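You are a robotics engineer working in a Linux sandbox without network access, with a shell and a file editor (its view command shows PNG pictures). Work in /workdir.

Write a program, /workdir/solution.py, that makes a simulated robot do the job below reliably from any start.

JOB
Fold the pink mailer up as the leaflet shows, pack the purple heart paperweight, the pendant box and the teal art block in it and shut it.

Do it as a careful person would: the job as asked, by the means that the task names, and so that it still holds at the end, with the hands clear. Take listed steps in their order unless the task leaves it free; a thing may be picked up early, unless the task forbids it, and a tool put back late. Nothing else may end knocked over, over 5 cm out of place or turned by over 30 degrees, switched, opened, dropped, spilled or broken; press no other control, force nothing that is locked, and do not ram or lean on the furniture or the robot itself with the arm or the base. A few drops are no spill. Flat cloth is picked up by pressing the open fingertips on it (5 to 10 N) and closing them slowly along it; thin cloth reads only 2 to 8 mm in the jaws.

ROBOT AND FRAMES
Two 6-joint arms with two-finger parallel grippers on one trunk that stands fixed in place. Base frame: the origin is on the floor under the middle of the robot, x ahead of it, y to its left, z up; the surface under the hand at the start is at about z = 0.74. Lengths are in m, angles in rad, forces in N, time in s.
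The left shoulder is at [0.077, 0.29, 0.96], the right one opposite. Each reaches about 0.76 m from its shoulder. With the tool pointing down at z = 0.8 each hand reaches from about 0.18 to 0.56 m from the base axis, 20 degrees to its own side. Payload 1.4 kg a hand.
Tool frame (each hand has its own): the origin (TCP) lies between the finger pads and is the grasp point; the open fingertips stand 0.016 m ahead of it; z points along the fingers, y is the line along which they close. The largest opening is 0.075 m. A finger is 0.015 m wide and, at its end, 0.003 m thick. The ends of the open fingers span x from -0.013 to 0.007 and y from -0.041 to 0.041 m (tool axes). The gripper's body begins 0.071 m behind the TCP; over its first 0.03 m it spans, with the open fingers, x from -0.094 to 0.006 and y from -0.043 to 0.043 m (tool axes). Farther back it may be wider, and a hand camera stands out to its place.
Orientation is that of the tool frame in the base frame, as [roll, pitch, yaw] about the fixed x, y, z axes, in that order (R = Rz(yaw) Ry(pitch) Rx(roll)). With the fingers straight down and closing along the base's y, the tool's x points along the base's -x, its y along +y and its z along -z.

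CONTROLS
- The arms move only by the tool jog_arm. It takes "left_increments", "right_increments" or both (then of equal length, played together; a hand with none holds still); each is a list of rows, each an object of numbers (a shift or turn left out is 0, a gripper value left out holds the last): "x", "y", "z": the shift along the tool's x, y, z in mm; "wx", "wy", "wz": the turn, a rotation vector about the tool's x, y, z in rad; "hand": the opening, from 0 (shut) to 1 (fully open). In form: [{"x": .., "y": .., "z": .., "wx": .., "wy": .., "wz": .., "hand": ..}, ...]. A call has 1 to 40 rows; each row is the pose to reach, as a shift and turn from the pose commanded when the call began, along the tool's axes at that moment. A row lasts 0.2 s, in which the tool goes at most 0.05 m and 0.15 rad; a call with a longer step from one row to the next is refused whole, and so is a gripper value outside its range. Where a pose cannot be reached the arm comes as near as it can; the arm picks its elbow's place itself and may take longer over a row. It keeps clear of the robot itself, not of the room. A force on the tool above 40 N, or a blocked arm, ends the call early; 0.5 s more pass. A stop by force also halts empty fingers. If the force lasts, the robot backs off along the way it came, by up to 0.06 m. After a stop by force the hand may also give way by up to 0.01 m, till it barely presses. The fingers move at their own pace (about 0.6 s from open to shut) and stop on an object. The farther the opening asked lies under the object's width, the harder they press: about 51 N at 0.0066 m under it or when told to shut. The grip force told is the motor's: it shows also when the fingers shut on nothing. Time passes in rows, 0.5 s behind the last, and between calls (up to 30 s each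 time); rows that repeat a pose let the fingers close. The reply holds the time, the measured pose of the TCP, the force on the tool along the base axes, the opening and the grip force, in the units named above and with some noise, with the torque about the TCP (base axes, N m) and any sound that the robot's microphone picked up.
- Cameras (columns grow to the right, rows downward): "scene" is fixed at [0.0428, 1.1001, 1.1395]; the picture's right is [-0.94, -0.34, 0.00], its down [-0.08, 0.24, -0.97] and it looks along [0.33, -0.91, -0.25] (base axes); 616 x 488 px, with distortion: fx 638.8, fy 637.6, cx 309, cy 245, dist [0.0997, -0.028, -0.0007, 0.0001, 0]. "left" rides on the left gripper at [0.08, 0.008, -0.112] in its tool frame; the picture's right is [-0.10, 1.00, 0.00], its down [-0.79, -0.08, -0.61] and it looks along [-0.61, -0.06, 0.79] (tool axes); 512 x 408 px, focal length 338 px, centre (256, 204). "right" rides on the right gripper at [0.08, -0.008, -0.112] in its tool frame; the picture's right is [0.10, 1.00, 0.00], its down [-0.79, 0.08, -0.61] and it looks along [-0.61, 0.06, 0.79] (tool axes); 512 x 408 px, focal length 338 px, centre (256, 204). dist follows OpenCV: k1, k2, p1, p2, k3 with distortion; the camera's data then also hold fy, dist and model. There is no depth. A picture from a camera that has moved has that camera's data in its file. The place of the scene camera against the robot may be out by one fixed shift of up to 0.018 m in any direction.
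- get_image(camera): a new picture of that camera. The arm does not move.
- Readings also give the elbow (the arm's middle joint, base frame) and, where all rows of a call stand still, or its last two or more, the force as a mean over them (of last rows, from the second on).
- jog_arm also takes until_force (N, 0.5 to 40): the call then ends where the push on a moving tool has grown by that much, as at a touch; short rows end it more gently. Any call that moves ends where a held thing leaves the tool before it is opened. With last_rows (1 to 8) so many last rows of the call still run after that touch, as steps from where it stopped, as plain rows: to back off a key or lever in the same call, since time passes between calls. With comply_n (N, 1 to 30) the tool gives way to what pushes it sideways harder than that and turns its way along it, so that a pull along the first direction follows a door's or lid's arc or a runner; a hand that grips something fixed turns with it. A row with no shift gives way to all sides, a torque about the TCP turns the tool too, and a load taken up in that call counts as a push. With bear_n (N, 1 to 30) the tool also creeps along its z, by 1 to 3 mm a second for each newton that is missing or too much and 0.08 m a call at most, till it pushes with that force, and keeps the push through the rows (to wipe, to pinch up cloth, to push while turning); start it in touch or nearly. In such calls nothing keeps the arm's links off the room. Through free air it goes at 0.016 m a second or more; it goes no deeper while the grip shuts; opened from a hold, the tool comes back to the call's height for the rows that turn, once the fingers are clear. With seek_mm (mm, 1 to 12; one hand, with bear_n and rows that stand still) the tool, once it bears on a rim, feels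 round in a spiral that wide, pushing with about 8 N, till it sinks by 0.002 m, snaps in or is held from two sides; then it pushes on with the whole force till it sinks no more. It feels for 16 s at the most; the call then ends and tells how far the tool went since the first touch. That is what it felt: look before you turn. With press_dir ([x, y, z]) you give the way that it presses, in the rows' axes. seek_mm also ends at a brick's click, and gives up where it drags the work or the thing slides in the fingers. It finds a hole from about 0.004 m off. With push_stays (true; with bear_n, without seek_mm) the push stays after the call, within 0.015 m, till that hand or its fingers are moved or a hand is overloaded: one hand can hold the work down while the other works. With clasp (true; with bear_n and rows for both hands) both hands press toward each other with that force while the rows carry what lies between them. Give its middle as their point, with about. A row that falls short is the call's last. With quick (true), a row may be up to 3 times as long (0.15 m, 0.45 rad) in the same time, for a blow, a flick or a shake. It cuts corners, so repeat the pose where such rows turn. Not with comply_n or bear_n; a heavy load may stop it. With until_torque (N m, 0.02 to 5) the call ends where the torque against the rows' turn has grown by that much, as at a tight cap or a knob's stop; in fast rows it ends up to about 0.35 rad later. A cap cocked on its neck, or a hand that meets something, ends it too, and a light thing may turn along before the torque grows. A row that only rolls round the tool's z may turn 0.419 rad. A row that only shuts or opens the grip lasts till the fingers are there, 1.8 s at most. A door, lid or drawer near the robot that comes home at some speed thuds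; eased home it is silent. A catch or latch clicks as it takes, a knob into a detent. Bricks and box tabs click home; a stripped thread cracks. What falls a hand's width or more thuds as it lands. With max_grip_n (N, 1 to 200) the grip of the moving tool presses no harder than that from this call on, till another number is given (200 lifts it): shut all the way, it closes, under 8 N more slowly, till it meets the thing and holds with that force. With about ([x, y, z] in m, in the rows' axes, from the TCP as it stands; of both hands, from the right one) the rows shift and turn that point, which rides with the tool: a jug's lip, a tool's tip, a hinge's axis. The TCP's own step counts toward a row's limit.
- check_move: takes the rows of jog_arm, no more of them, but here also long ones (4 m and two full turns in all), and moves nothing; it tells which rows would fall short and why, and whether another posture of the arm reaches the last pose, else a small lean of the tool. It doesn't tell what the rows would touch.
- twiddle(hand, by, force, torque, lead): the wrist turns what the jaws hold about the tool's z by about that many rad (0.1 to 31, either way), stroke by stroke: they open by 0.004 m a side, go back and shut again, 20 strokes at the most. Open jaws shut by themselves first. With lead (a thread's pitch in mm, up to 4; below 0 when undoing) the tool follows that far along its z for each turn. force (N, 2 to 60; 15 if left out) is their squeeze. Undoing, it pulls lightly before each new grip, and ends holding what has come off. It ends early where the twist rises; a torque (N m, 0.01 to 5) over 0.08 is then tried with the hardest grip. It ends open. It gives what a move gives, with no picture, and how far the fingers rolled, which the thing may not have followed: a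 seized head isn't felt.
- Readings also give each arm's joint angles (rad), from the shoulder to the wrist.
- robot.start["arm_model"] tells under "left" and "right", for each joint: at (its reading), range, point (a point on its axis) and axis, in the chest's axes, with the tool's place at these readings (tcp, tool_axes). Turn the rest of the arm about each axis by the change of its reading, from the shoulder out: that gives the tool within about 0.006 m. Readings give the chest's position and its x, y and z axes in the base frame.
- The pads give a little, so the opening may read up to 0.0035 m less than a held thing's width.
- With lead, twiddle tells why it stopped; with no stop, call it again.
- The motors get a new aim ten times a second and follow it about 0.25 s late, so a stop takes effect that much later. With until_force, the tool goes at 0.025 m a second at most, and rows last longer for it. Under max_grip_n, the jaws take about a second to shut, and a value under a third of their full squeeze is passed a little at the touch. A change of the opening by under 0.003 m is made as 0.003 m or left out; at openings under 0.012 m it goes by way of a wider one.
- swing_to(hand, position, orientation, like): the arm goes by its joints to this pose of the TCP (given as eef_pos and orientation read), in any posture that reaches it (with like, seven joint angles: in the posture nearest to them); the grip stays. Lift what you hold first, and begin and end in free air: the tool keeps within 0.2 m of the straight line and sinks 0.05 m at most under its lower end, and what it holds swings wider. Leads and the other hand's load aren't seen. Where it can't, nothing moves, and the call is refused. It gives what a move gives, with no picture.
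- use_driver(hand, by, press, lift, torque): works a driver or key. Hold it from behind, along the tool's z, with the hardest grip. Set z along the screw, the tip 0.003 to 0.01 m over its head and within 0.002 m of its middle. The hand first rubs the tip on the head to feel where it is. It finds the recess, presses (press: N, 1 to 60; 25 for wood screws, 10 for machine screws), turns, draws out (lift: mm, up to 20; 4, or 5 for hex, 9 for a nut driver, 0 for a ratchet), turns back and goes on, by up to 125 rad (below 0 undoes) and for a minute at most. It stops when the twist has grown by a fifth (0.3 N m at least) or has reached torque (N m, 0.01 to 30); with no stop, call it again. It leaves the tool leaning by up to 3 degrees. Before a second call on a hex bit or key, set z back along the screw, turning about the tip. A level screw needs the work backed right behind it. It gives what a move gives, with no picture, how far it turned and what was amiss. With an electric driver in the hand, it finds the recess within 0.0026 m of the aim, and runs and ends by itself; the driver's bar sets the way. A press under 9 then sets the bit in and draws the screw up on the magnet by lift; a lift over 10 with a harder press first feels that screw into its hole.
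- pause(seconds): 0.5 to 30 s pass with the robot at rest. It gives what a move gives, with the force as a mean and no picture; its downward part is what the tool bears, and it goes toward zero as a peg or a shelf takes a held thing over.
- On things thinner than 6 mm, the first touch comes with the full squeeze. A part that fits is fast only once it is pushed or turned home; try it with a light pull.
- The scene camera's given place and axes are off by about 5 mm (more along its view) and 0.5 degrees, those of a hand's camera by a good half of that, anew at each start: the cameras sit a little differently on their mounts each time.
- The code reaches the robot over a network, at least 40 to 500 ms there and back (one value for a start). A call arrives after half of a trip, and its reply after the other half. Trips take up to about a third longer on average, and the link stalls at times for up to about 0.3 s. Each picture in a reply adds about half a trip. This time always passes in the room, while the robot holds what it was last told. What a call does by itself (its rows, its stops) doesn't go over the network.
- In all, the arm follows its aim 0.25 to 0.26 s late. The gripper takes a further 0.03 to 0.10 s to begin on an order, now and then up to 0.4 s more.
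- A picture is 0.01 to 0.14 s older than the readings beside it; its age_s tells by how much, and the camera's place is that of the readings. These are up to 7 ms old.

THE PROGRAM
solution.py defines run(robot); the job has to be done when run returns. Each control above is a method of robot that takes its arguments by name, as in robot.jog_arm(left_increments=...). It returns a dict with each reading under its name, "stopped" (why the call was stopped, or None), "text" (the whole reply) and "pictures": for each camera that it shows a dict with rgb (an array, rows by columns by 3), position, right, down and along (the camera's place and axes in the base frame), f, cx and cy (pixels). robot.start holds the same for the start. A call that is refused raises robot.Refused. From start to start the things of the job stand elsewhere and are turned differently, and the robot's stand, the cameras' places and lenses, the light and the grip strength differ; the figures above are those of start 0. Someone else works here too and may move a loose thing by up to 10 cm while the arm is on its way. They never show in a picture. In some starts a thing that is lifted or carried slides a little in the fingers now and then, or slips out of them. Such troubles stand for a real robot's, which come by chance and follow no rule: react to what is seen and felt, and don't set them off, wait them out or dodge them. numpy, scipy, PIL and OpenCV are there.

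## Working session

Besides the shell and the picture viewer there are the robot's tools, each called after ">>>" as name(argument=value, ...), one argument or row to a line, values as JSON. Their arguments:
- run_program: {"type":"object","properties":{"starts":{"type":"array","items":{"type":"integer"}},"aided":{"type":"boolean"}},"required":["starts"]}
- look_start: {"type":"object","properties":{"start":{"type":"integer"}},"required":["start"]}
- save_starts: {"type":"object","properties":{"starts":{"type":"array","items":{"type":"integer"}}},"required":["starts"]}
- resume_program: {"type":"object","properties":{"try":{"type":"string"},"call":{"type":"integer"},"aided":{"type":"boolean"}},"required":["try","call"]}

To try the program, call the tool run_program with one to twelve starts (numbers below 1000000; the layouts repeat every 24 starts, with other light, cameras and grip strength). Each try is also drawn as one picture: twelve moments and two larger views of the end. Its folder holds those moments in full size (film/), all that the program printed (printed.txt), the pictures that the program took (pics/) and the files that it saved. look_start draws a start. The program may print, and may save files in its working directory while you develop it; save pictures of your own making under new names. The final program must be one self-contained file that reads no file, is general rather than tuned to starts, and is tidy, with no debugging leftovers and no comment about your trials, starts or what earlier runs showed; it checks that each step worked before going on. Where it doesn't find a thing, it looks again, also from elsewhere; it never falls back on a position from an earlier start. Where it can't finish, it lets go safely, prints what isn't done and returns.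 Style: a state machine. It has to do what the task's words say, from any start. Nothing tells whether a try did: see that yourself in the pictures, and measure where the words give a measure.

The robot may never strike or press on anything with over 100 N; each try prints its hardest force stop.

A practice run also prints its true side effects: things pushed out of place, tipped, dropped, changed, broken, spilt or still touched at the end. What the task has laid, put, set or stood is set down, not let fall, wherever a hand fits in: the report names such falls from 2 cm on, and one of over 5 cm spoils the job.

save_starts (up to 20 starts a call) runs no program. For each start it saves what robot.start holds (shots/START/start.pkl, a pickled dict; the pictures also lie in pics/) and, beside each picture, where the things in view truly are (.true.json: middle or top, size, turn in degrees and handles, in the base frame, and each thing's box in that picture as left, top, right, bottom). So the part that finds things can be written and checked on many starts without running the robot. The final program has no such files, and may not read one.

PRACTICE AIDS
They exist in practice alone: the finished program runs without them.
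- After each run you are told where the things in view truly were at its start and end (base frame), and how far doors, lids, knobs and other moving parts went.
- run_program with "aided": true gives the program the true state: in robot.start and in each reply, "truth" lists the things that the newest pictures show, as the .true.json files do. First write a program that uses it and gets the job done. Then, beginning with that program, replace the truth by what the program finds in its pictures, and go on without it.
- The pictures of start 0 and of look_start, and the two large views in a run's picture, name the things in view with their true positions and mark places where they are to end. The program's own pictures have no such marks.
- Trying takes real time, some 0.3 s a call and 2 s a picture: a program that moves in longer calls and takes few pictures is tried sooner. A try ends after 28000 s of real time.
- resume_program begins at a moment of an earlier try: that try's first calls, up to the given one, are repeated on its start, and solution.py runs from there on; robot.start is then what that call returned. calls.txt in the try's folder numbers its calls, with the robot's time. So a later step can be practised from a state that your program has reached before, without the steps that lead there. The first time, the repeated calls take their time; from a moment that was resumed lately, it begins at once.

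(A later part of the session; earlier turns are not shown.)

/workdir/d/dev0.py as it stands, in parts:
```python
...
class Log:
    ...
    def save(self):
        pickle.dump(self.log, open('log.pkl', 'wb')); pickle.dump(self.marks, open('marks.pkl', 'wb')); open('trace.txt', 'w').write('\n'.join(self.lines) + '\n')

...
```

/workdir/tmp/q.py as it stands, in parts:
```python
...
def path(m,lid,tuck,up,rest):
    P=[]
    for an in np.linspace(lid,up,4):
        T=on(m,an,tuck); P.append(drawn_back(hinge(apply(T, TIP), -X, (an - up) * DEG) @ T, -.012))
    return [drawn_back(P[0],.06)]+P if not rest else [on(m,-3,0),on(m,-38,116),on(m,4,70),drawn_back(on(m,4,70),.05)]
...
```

View /workdir/runs/111_start26058/film.png

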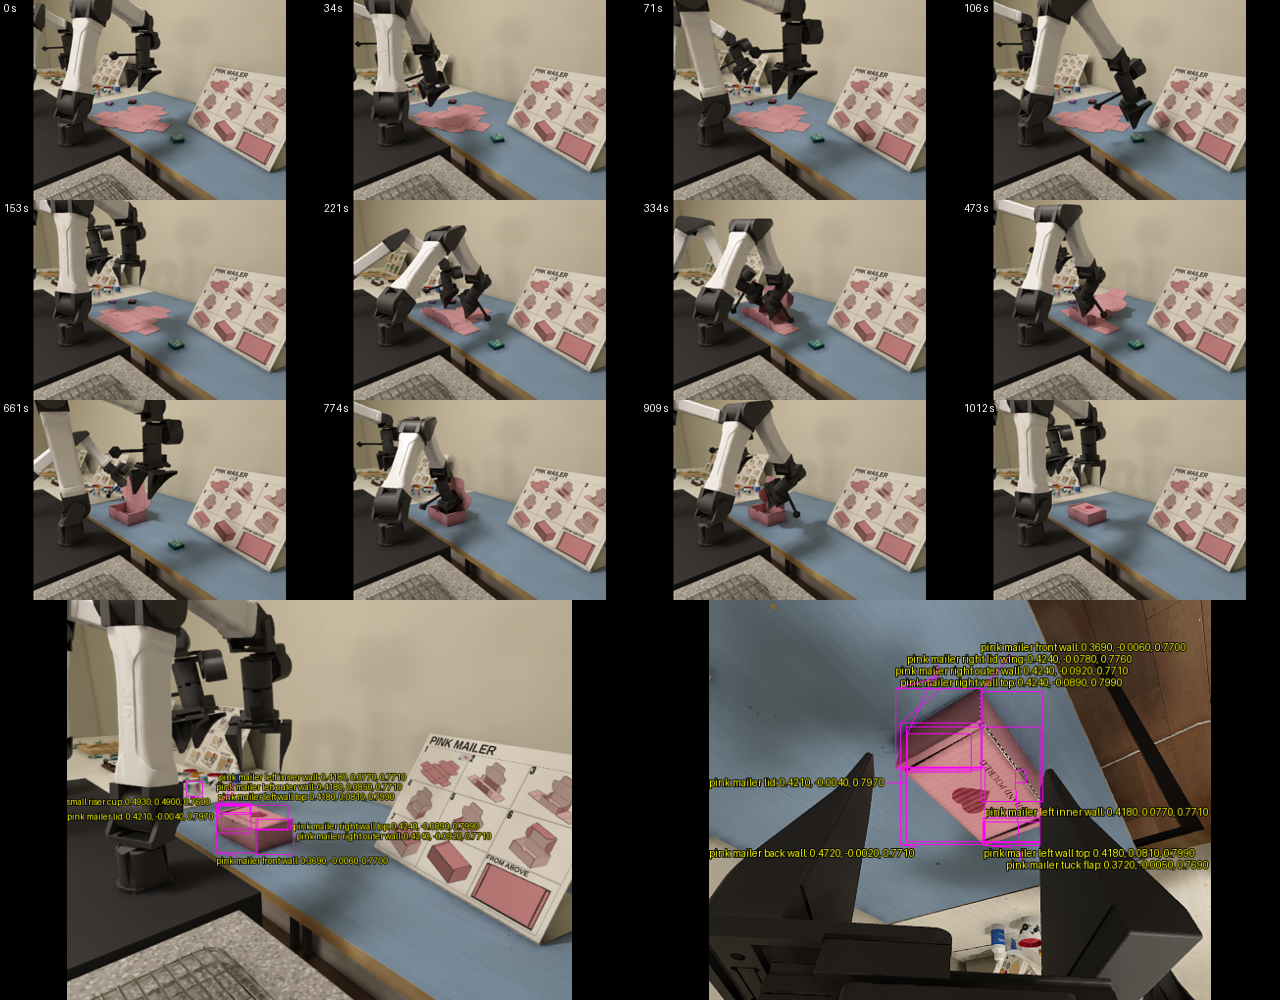

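View /workdir/runs/111_start28076/film.png

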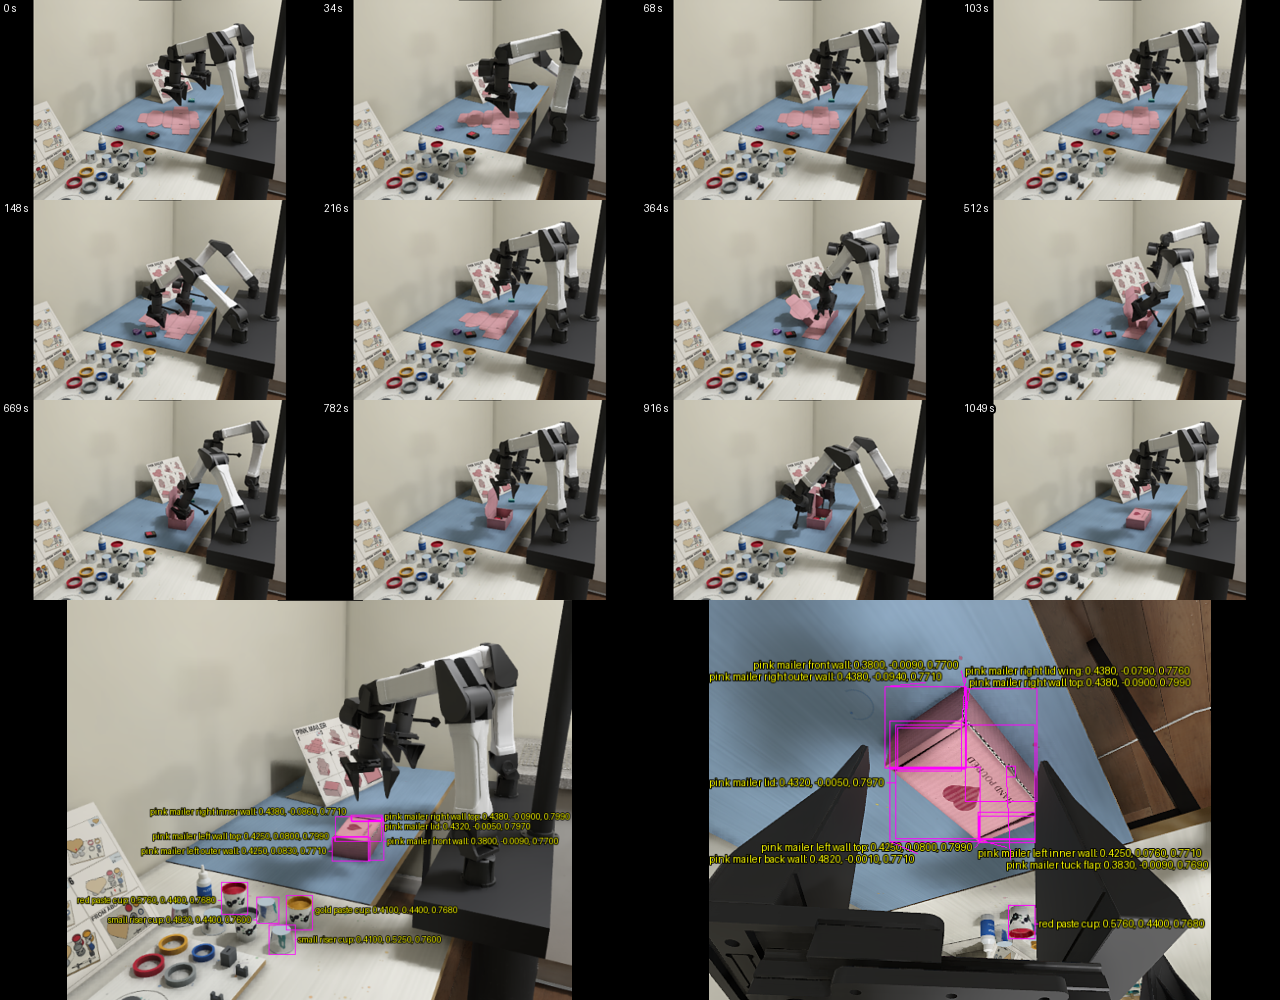

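```bash
cd /workdir && for d in runs/111_*; do cmp $d/solution.py solution.py && echo "$d same; $(ls $d/pics/*.png | wc -l) pics"; done; ls runs/111_start26058/pics/*.png | xargs -n1 basename | tr '\n' ' '; echo; grep -n "def inspect" -A45 solution.py; tail -120 solution.py
```

```text
runs/111_start20004 same; 106 pics
runs/111_start21013 same; 141 pics
runs/111_start22022 same; 105 pics
runs/111_start23031 same; 103 pics
runs/111_start24040 same; 99 pics
runs/111_start25049 same; 104 pics
runs/111_start26058 same; 103 pics
runs/111_start27067 same; 94 pics
runs/111_start28076 same; 105 pics
runs/111_start29085 same; 111 pics
runs/111_start30094 same; 99 pics
runs/111_start31103 same; 97 pics
000_left.png 000_right.png 000_scene.png 004_left.png 007_left.png 009_left.png 011_left.png 013_left.png 016_left.png 018_left.png 020_left.png 023_left.png 026_right.png 029_right.png 031_right.png 033_right.png 036_right.png 038_right.png 040_right.png 042_right.png 045_right.png 048_left.png 050_right.png 054_right.png 055_left.png 060_left.png 062_left.png 064_left.png 066_left.png 070_right.png 072_right.png 074_right.png 077_right.png 082_right.png 083_left.png 089_left.png 091_left.png 106_left.png 113_right.png 114_left.png 120_right.png 122_right.png 136_right.png 142_right.png 143_left.png 157_right.png 158_left.png 183_right.png 184_left.png 207_right.png 208_left.png 246_right.png 247_left.png 264_right.png 265_left.png 282_right.png 283_left.png 300_right.png 301_left.png 335_right.png 336_left.png 361_right.png 362_left.png 367_left.png 369_left.png 385_right.png 386_left.png 388_left.png 391_right.png 395_right.png 396_left.png 401_left.png 404_left.png 419_right.png 420_left.png 422_left.png 426_right.png 430_right.png 431_left.png 436_right.png 438_right.png 455_right.png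 456_left.png 467_right.png 468_left.png 473_right.png 475_right.png 491_right.png 492_left.png 494_left.png 497_right.png 501_right.png 502_left.png 525_right.png 526_left.png 549_right.png 550_left.png 568_right.png 569_left.png 586_right.png 587_left.png 596_right.png 597_left.png 
2052:    def inspect(self, state):
2053-        """Look at the work from both sides, and note where the mailer, its flaps and the things are."""
2054-        for hand in self.hands:
2055-            try:
2056-                hand.rest()
2057-            except Failure:
2058-                self.withdraw()
2059-                for hand in self.hands:
2060-                    hand.swing(inv(self.mailer.frame) @ rest_pose(hand.sign))
2061-        views = [hand.look() for hand in self.hands]
2062-        vars(self.mailer).update(vars(track(views, self.mailer, state.parts, state.hoped)))
2063-        for item in self.items:
2064-            if not item.packed and item.find(views, self.mailer, .62) and item.packed:
2065-                item.lose()  # it takes a look from above to tell how it lies in the mailer
2066-
2067-    def step(self, state):
2068-        self.tries[state.name] += 1
2069-        self.failed, before = False, self.mailer.frame
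2070-        try:
2071-            state.act()
2072-        except Failure as failure:
2073-            self.failed = True
2074-            print(f'Trying to {state.name}: {failure}')
2075-            self.withdraw()
2076-        if self.calibrated:
2077-            self.inspect(state)
2078-        for item in self.items:
2079-            if item.packed:  # it goes where the mailer goes
2080-                item.frame = self.mailer.frame @ inv(before) @ item.frame
2081-
2082-    def run(self):
2083-        try:
2084-            while state := self.next_state():
2085-                if self.tries[state.name] >= state.tries:
2086-                    raise Failure(f'could not {state.name}')
2087-                self.step(state)
2088-            print('The mailer is folded, packed and shut.')
2089-        except Failure as failure:
2090-            self.withdraw()
2091-            print(f'Stopped: {failure}. Not done:', '; '.join(state.name for state in self.steps_left()))
2092-
2093-
2094-def run(robot):
2095-    Job(robot).run()
        return [State('stand the front wall up', folder.front_wall, past('front', 74), ('front',), {'front': 86}),
                State('fold the left back ear in', folder.handle, past('back earL', 74), ('back earL', 'back', 'front'), {'back earL': 100}),
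                State('stand the back wall up', folder.raise_back_wall, past('back', 32), ('tipped', 'back earL', 'front'), {'back': 42}),
                ear(right, 'back'), ear(right, 'front'), ear(left, 'front'),
                side_wall(right, ('tipped', 'back', 'sideR', 'front') + EARS), side_wall(left, ('sideL', 'front earL', 'back earL')),
                State('pack the three things', self.packer.pack_next, lambda: not self.packer.unsettled(), tries=30),
                wing(right), wing(left),
                State('fold the tuck flap', folder.crease_tuck, self.is_creased, ('lid', 'wingR', 'wingL'), {'lid': -3, 'tuck': 65}, 7),
                State('tuck the lid in', folder.shut, past('lid', 66), ('lid', 'wingR', 'wingL'), {'lid': 88, 'tuck': 90}, 5),
                State('press the lid home', folder.press_lid, self.is_shut, ('lid',), {'lid': 90, 'tuck': 90})]

    def calibrate(self):
        self.mailer.place = Survey(self.rig).run()
        self.calibrated = True

    def lock_side(self, hand):
        if not self.mailer.is_rolled(hand.tag):
            self.clicks_before[hand.tag] = self.rig.clicks
        self.folder.side_wall(hand, self.clicks_before[hand.tag])

    def is_locked(self, hand):
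        """A rolled wall is locked once its tab has been heard to click."""
        return self.mailer.is_rolled(hand.tag) and self.rig.clicks > self.clicks_before[hand.tag]

    def is_creased(self):
        """The flap is ready for tucking only while the lid stands up; a lid that hangs half shut has to be leaned back."""
        return self.mailer.angles['lid'] > 66 or self.mailer.angles['lid'] < 20 and self.mailer.angles['tuck'] > 45

    def is_shut(self):
        return self.folder.lid_is_home and self.mailer.angles['lid'] > 82 and self.mailer.angles['tuck'] > 70

    def remedies(self, step):
        """The states that put right what would hinder this step of the plan, the most urgent first."""
        mailer, packer = self.mailer, self.packer
        if not self.calibrated:
            yield State('find the mailer', self.calibrate, tries=3)
        if mailer.tipped > 10:
            yield State('set the mailer level', self.folder.set_level, None, ('tipped', 'back', 'front', 'sideR') + EARS, tries=5)
        if packer.lost() or packer.beyond is None:
            yield State('find the things to pack', packer.search, tries=24)
        for item in self.items:
            if item.on_edge:
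                yield State(f'lay the {item.name} flat', partial(packer.lay_flat, item), tries=6)
            name = f'move the {item.name} out of the way'
            if not mailer.is_box and (packer.in_the_way(item) or not self.tries[name] and not packer.packing_move(item)):
                yield State(name, partial(packer.set_aside, item), tries=12)
        name = 'slide the mailer to the work place'
        astray = np.array([np.linalg.norm(mailer.astray[:2]), abs(mailer.astray[2])])
        if mailer.angles['front'] < 30 and (astray > [.014, 5 * DEG]).any():
            yield State(name, partial(drag, self.rig, mailer), tries=12)
        astray *= 1 + min(self.tries[step.name], 3) * self.failed  # a step that has failed gets a more exact place
        if mailer.angles['front'] > 60 and mailer.angles['lid'] < 12 and (astray > [.025, 9 * DEG]).any() and self.tries[name] < 12:
            yield State(name, self.folder.carry_home, None, step.parts, tries=12)

    def steps_left(self):
        """Steps that are done leave the plan, except for the lid's three, which can come undone."""
        while len(self.plan) > 3 and self.plan[0].done():
            self.plan.pop(0)
        return list(dropwhile(lambda step: step.done(), self.plan))

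    def next_state(self):
        """Whatever has to be put right first, else the next step of the plan; None when all is done."""
        steps = self.steps_left()
        return next(self.remedies(steps[0]), steps[0]) if steps else None

    def withdraw(self):
        """Let go of whatever the hands hold, the one that holds the mailer last, and take them clear of the work."""
        for hand in sorted(self.hands, key=lambda hand: hand.side not in self.rig.at_work):
            with suppress(Failure):
                hand.free()
        for hand in self.hands:
            with suppress(Failure):
                hand.rise(max(.22 - hand.where()[2], 0))
            with suppress(Failure):
                hand.park()

    def inspect(self, state):
        """Look at the work from both sides, and note where the mailer, its flaps and the things are."""
        for hand in self.hands:
            try:
                hand.rest()
            except Failure:
                self.withdraw()
                for hand in self.hands:
                    hand.swing(inv(self.mailer.frame) @ rest_pose(hand.sign))
        views = [hand.look() for hand in self.hands]
        vars(self.mailer).update(vars(track(views, self.mailer, state.parts, state.hoped)))
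        for item in self.items:
            if not item.packed and item.find(views, self.mailer, .62) and item.packed:
                item.lose()  # it takes a look from above to tell how it lies in the mailer

    def step(self, state):
        self.tries[state.name] += 1
        self.failed, before = False, self.mailer.frame
        try:
            state.act()
        except Failure as failure:
            self.failed = True
            print(f'Trying to {state.name}: {failure}')
            self.withdraw()
        if self.calibrated:
            self.inspect(state)
        for item in self.items:
            if item.packed:  # it goes where the mailer goes
                item.frame = self.mailer.frame @ inv(before) @ item.frame

    def run(self):
        try:
            while state := self.next_state():
                if self.tries[state.name] >= state.tries:
                    raise Failure(f'could not {state.name}')
                self.step(state)
            print('The mailer is folded, packed and shut.')
        except Failure as failure:
            self.withdraw()
            print(f'Stopped: {failure}. Not done:', '; '.join(state.name for state in self.steps_left()))


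def run(robot):
    Job(robot).run()
```

```bash
cd /workdir && cat > tmp/inside.py <<'E'
import glob,os,json
import numpy as np
from PIL import Image,ImageDraw
ds=sorted(glob.glob('runs/111_*'))
W,H=400,320
for half in (0,1):
    sheet=Image.new('RGB',(W*4,H*3))
    for k,d in enumerate(ds[half*6:half*6+6]):
        ps=sorted(glob.glob(d+'/pics/*.png'),key=lambda p:int(os.path.basename(p).split('_')[0]))
        # last 5 pairs: wing R, wing L, tuck, shut, press; before them the inspection after packing, and the look from above
        for j,p in enumerate([ps[-13],ps[-11]]):
            im=Image.open(p).convert('RGB').resize((W,H))
            ImageDraw.Draw(im).text((4,4),d[-5:]+' '+os.path.basename(p),fill=(255,255,0))
            i=k*2+j
            sheet.paste(im,((i%4)*W,(i//4)*H))
    sheet.save(f'tmp/inside{half}.png')
E
./py tmp/inside.py
```

```text
(no output)
```

View /workdir/tmp/inside0.png

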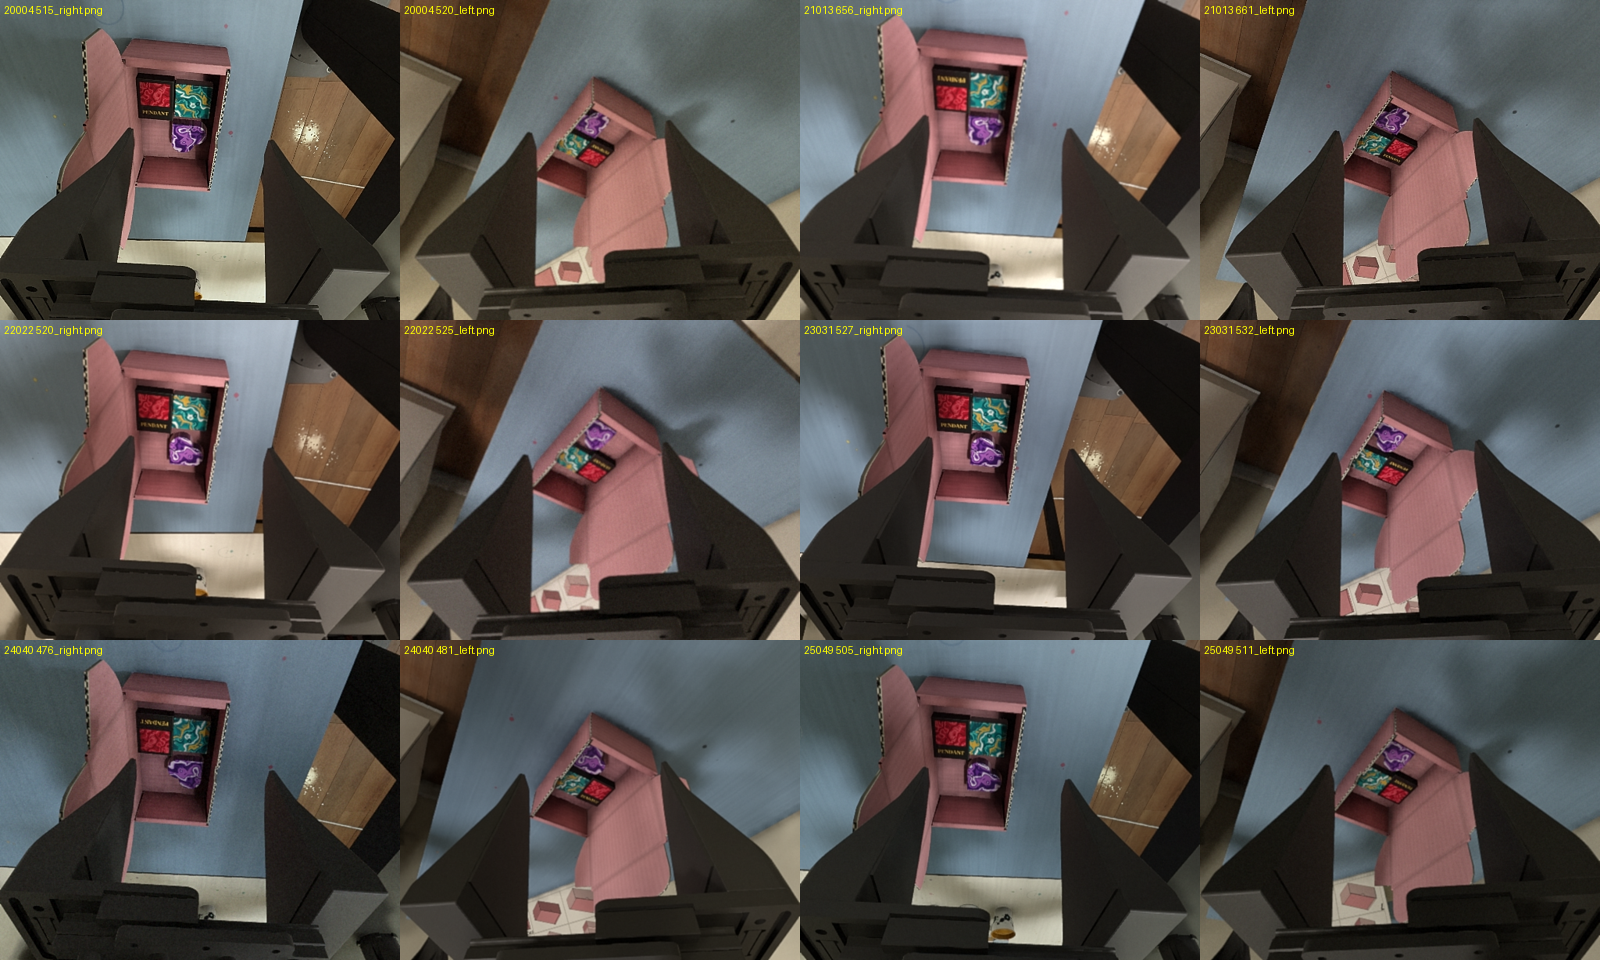

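View /workdir/tmp/inside1.png

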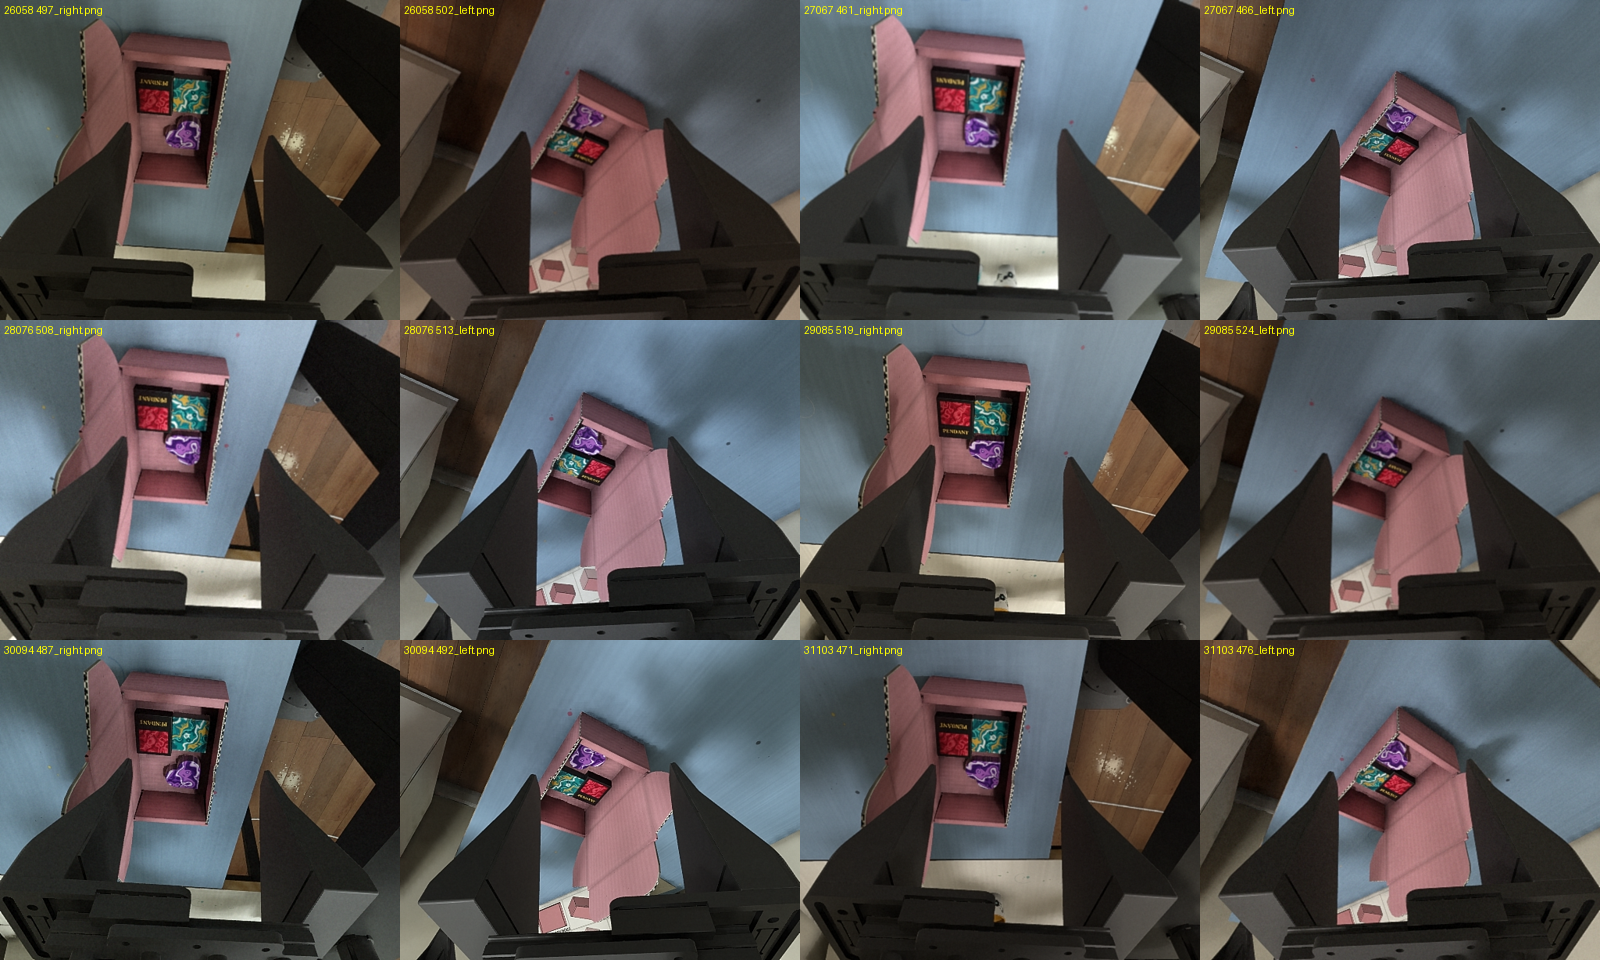

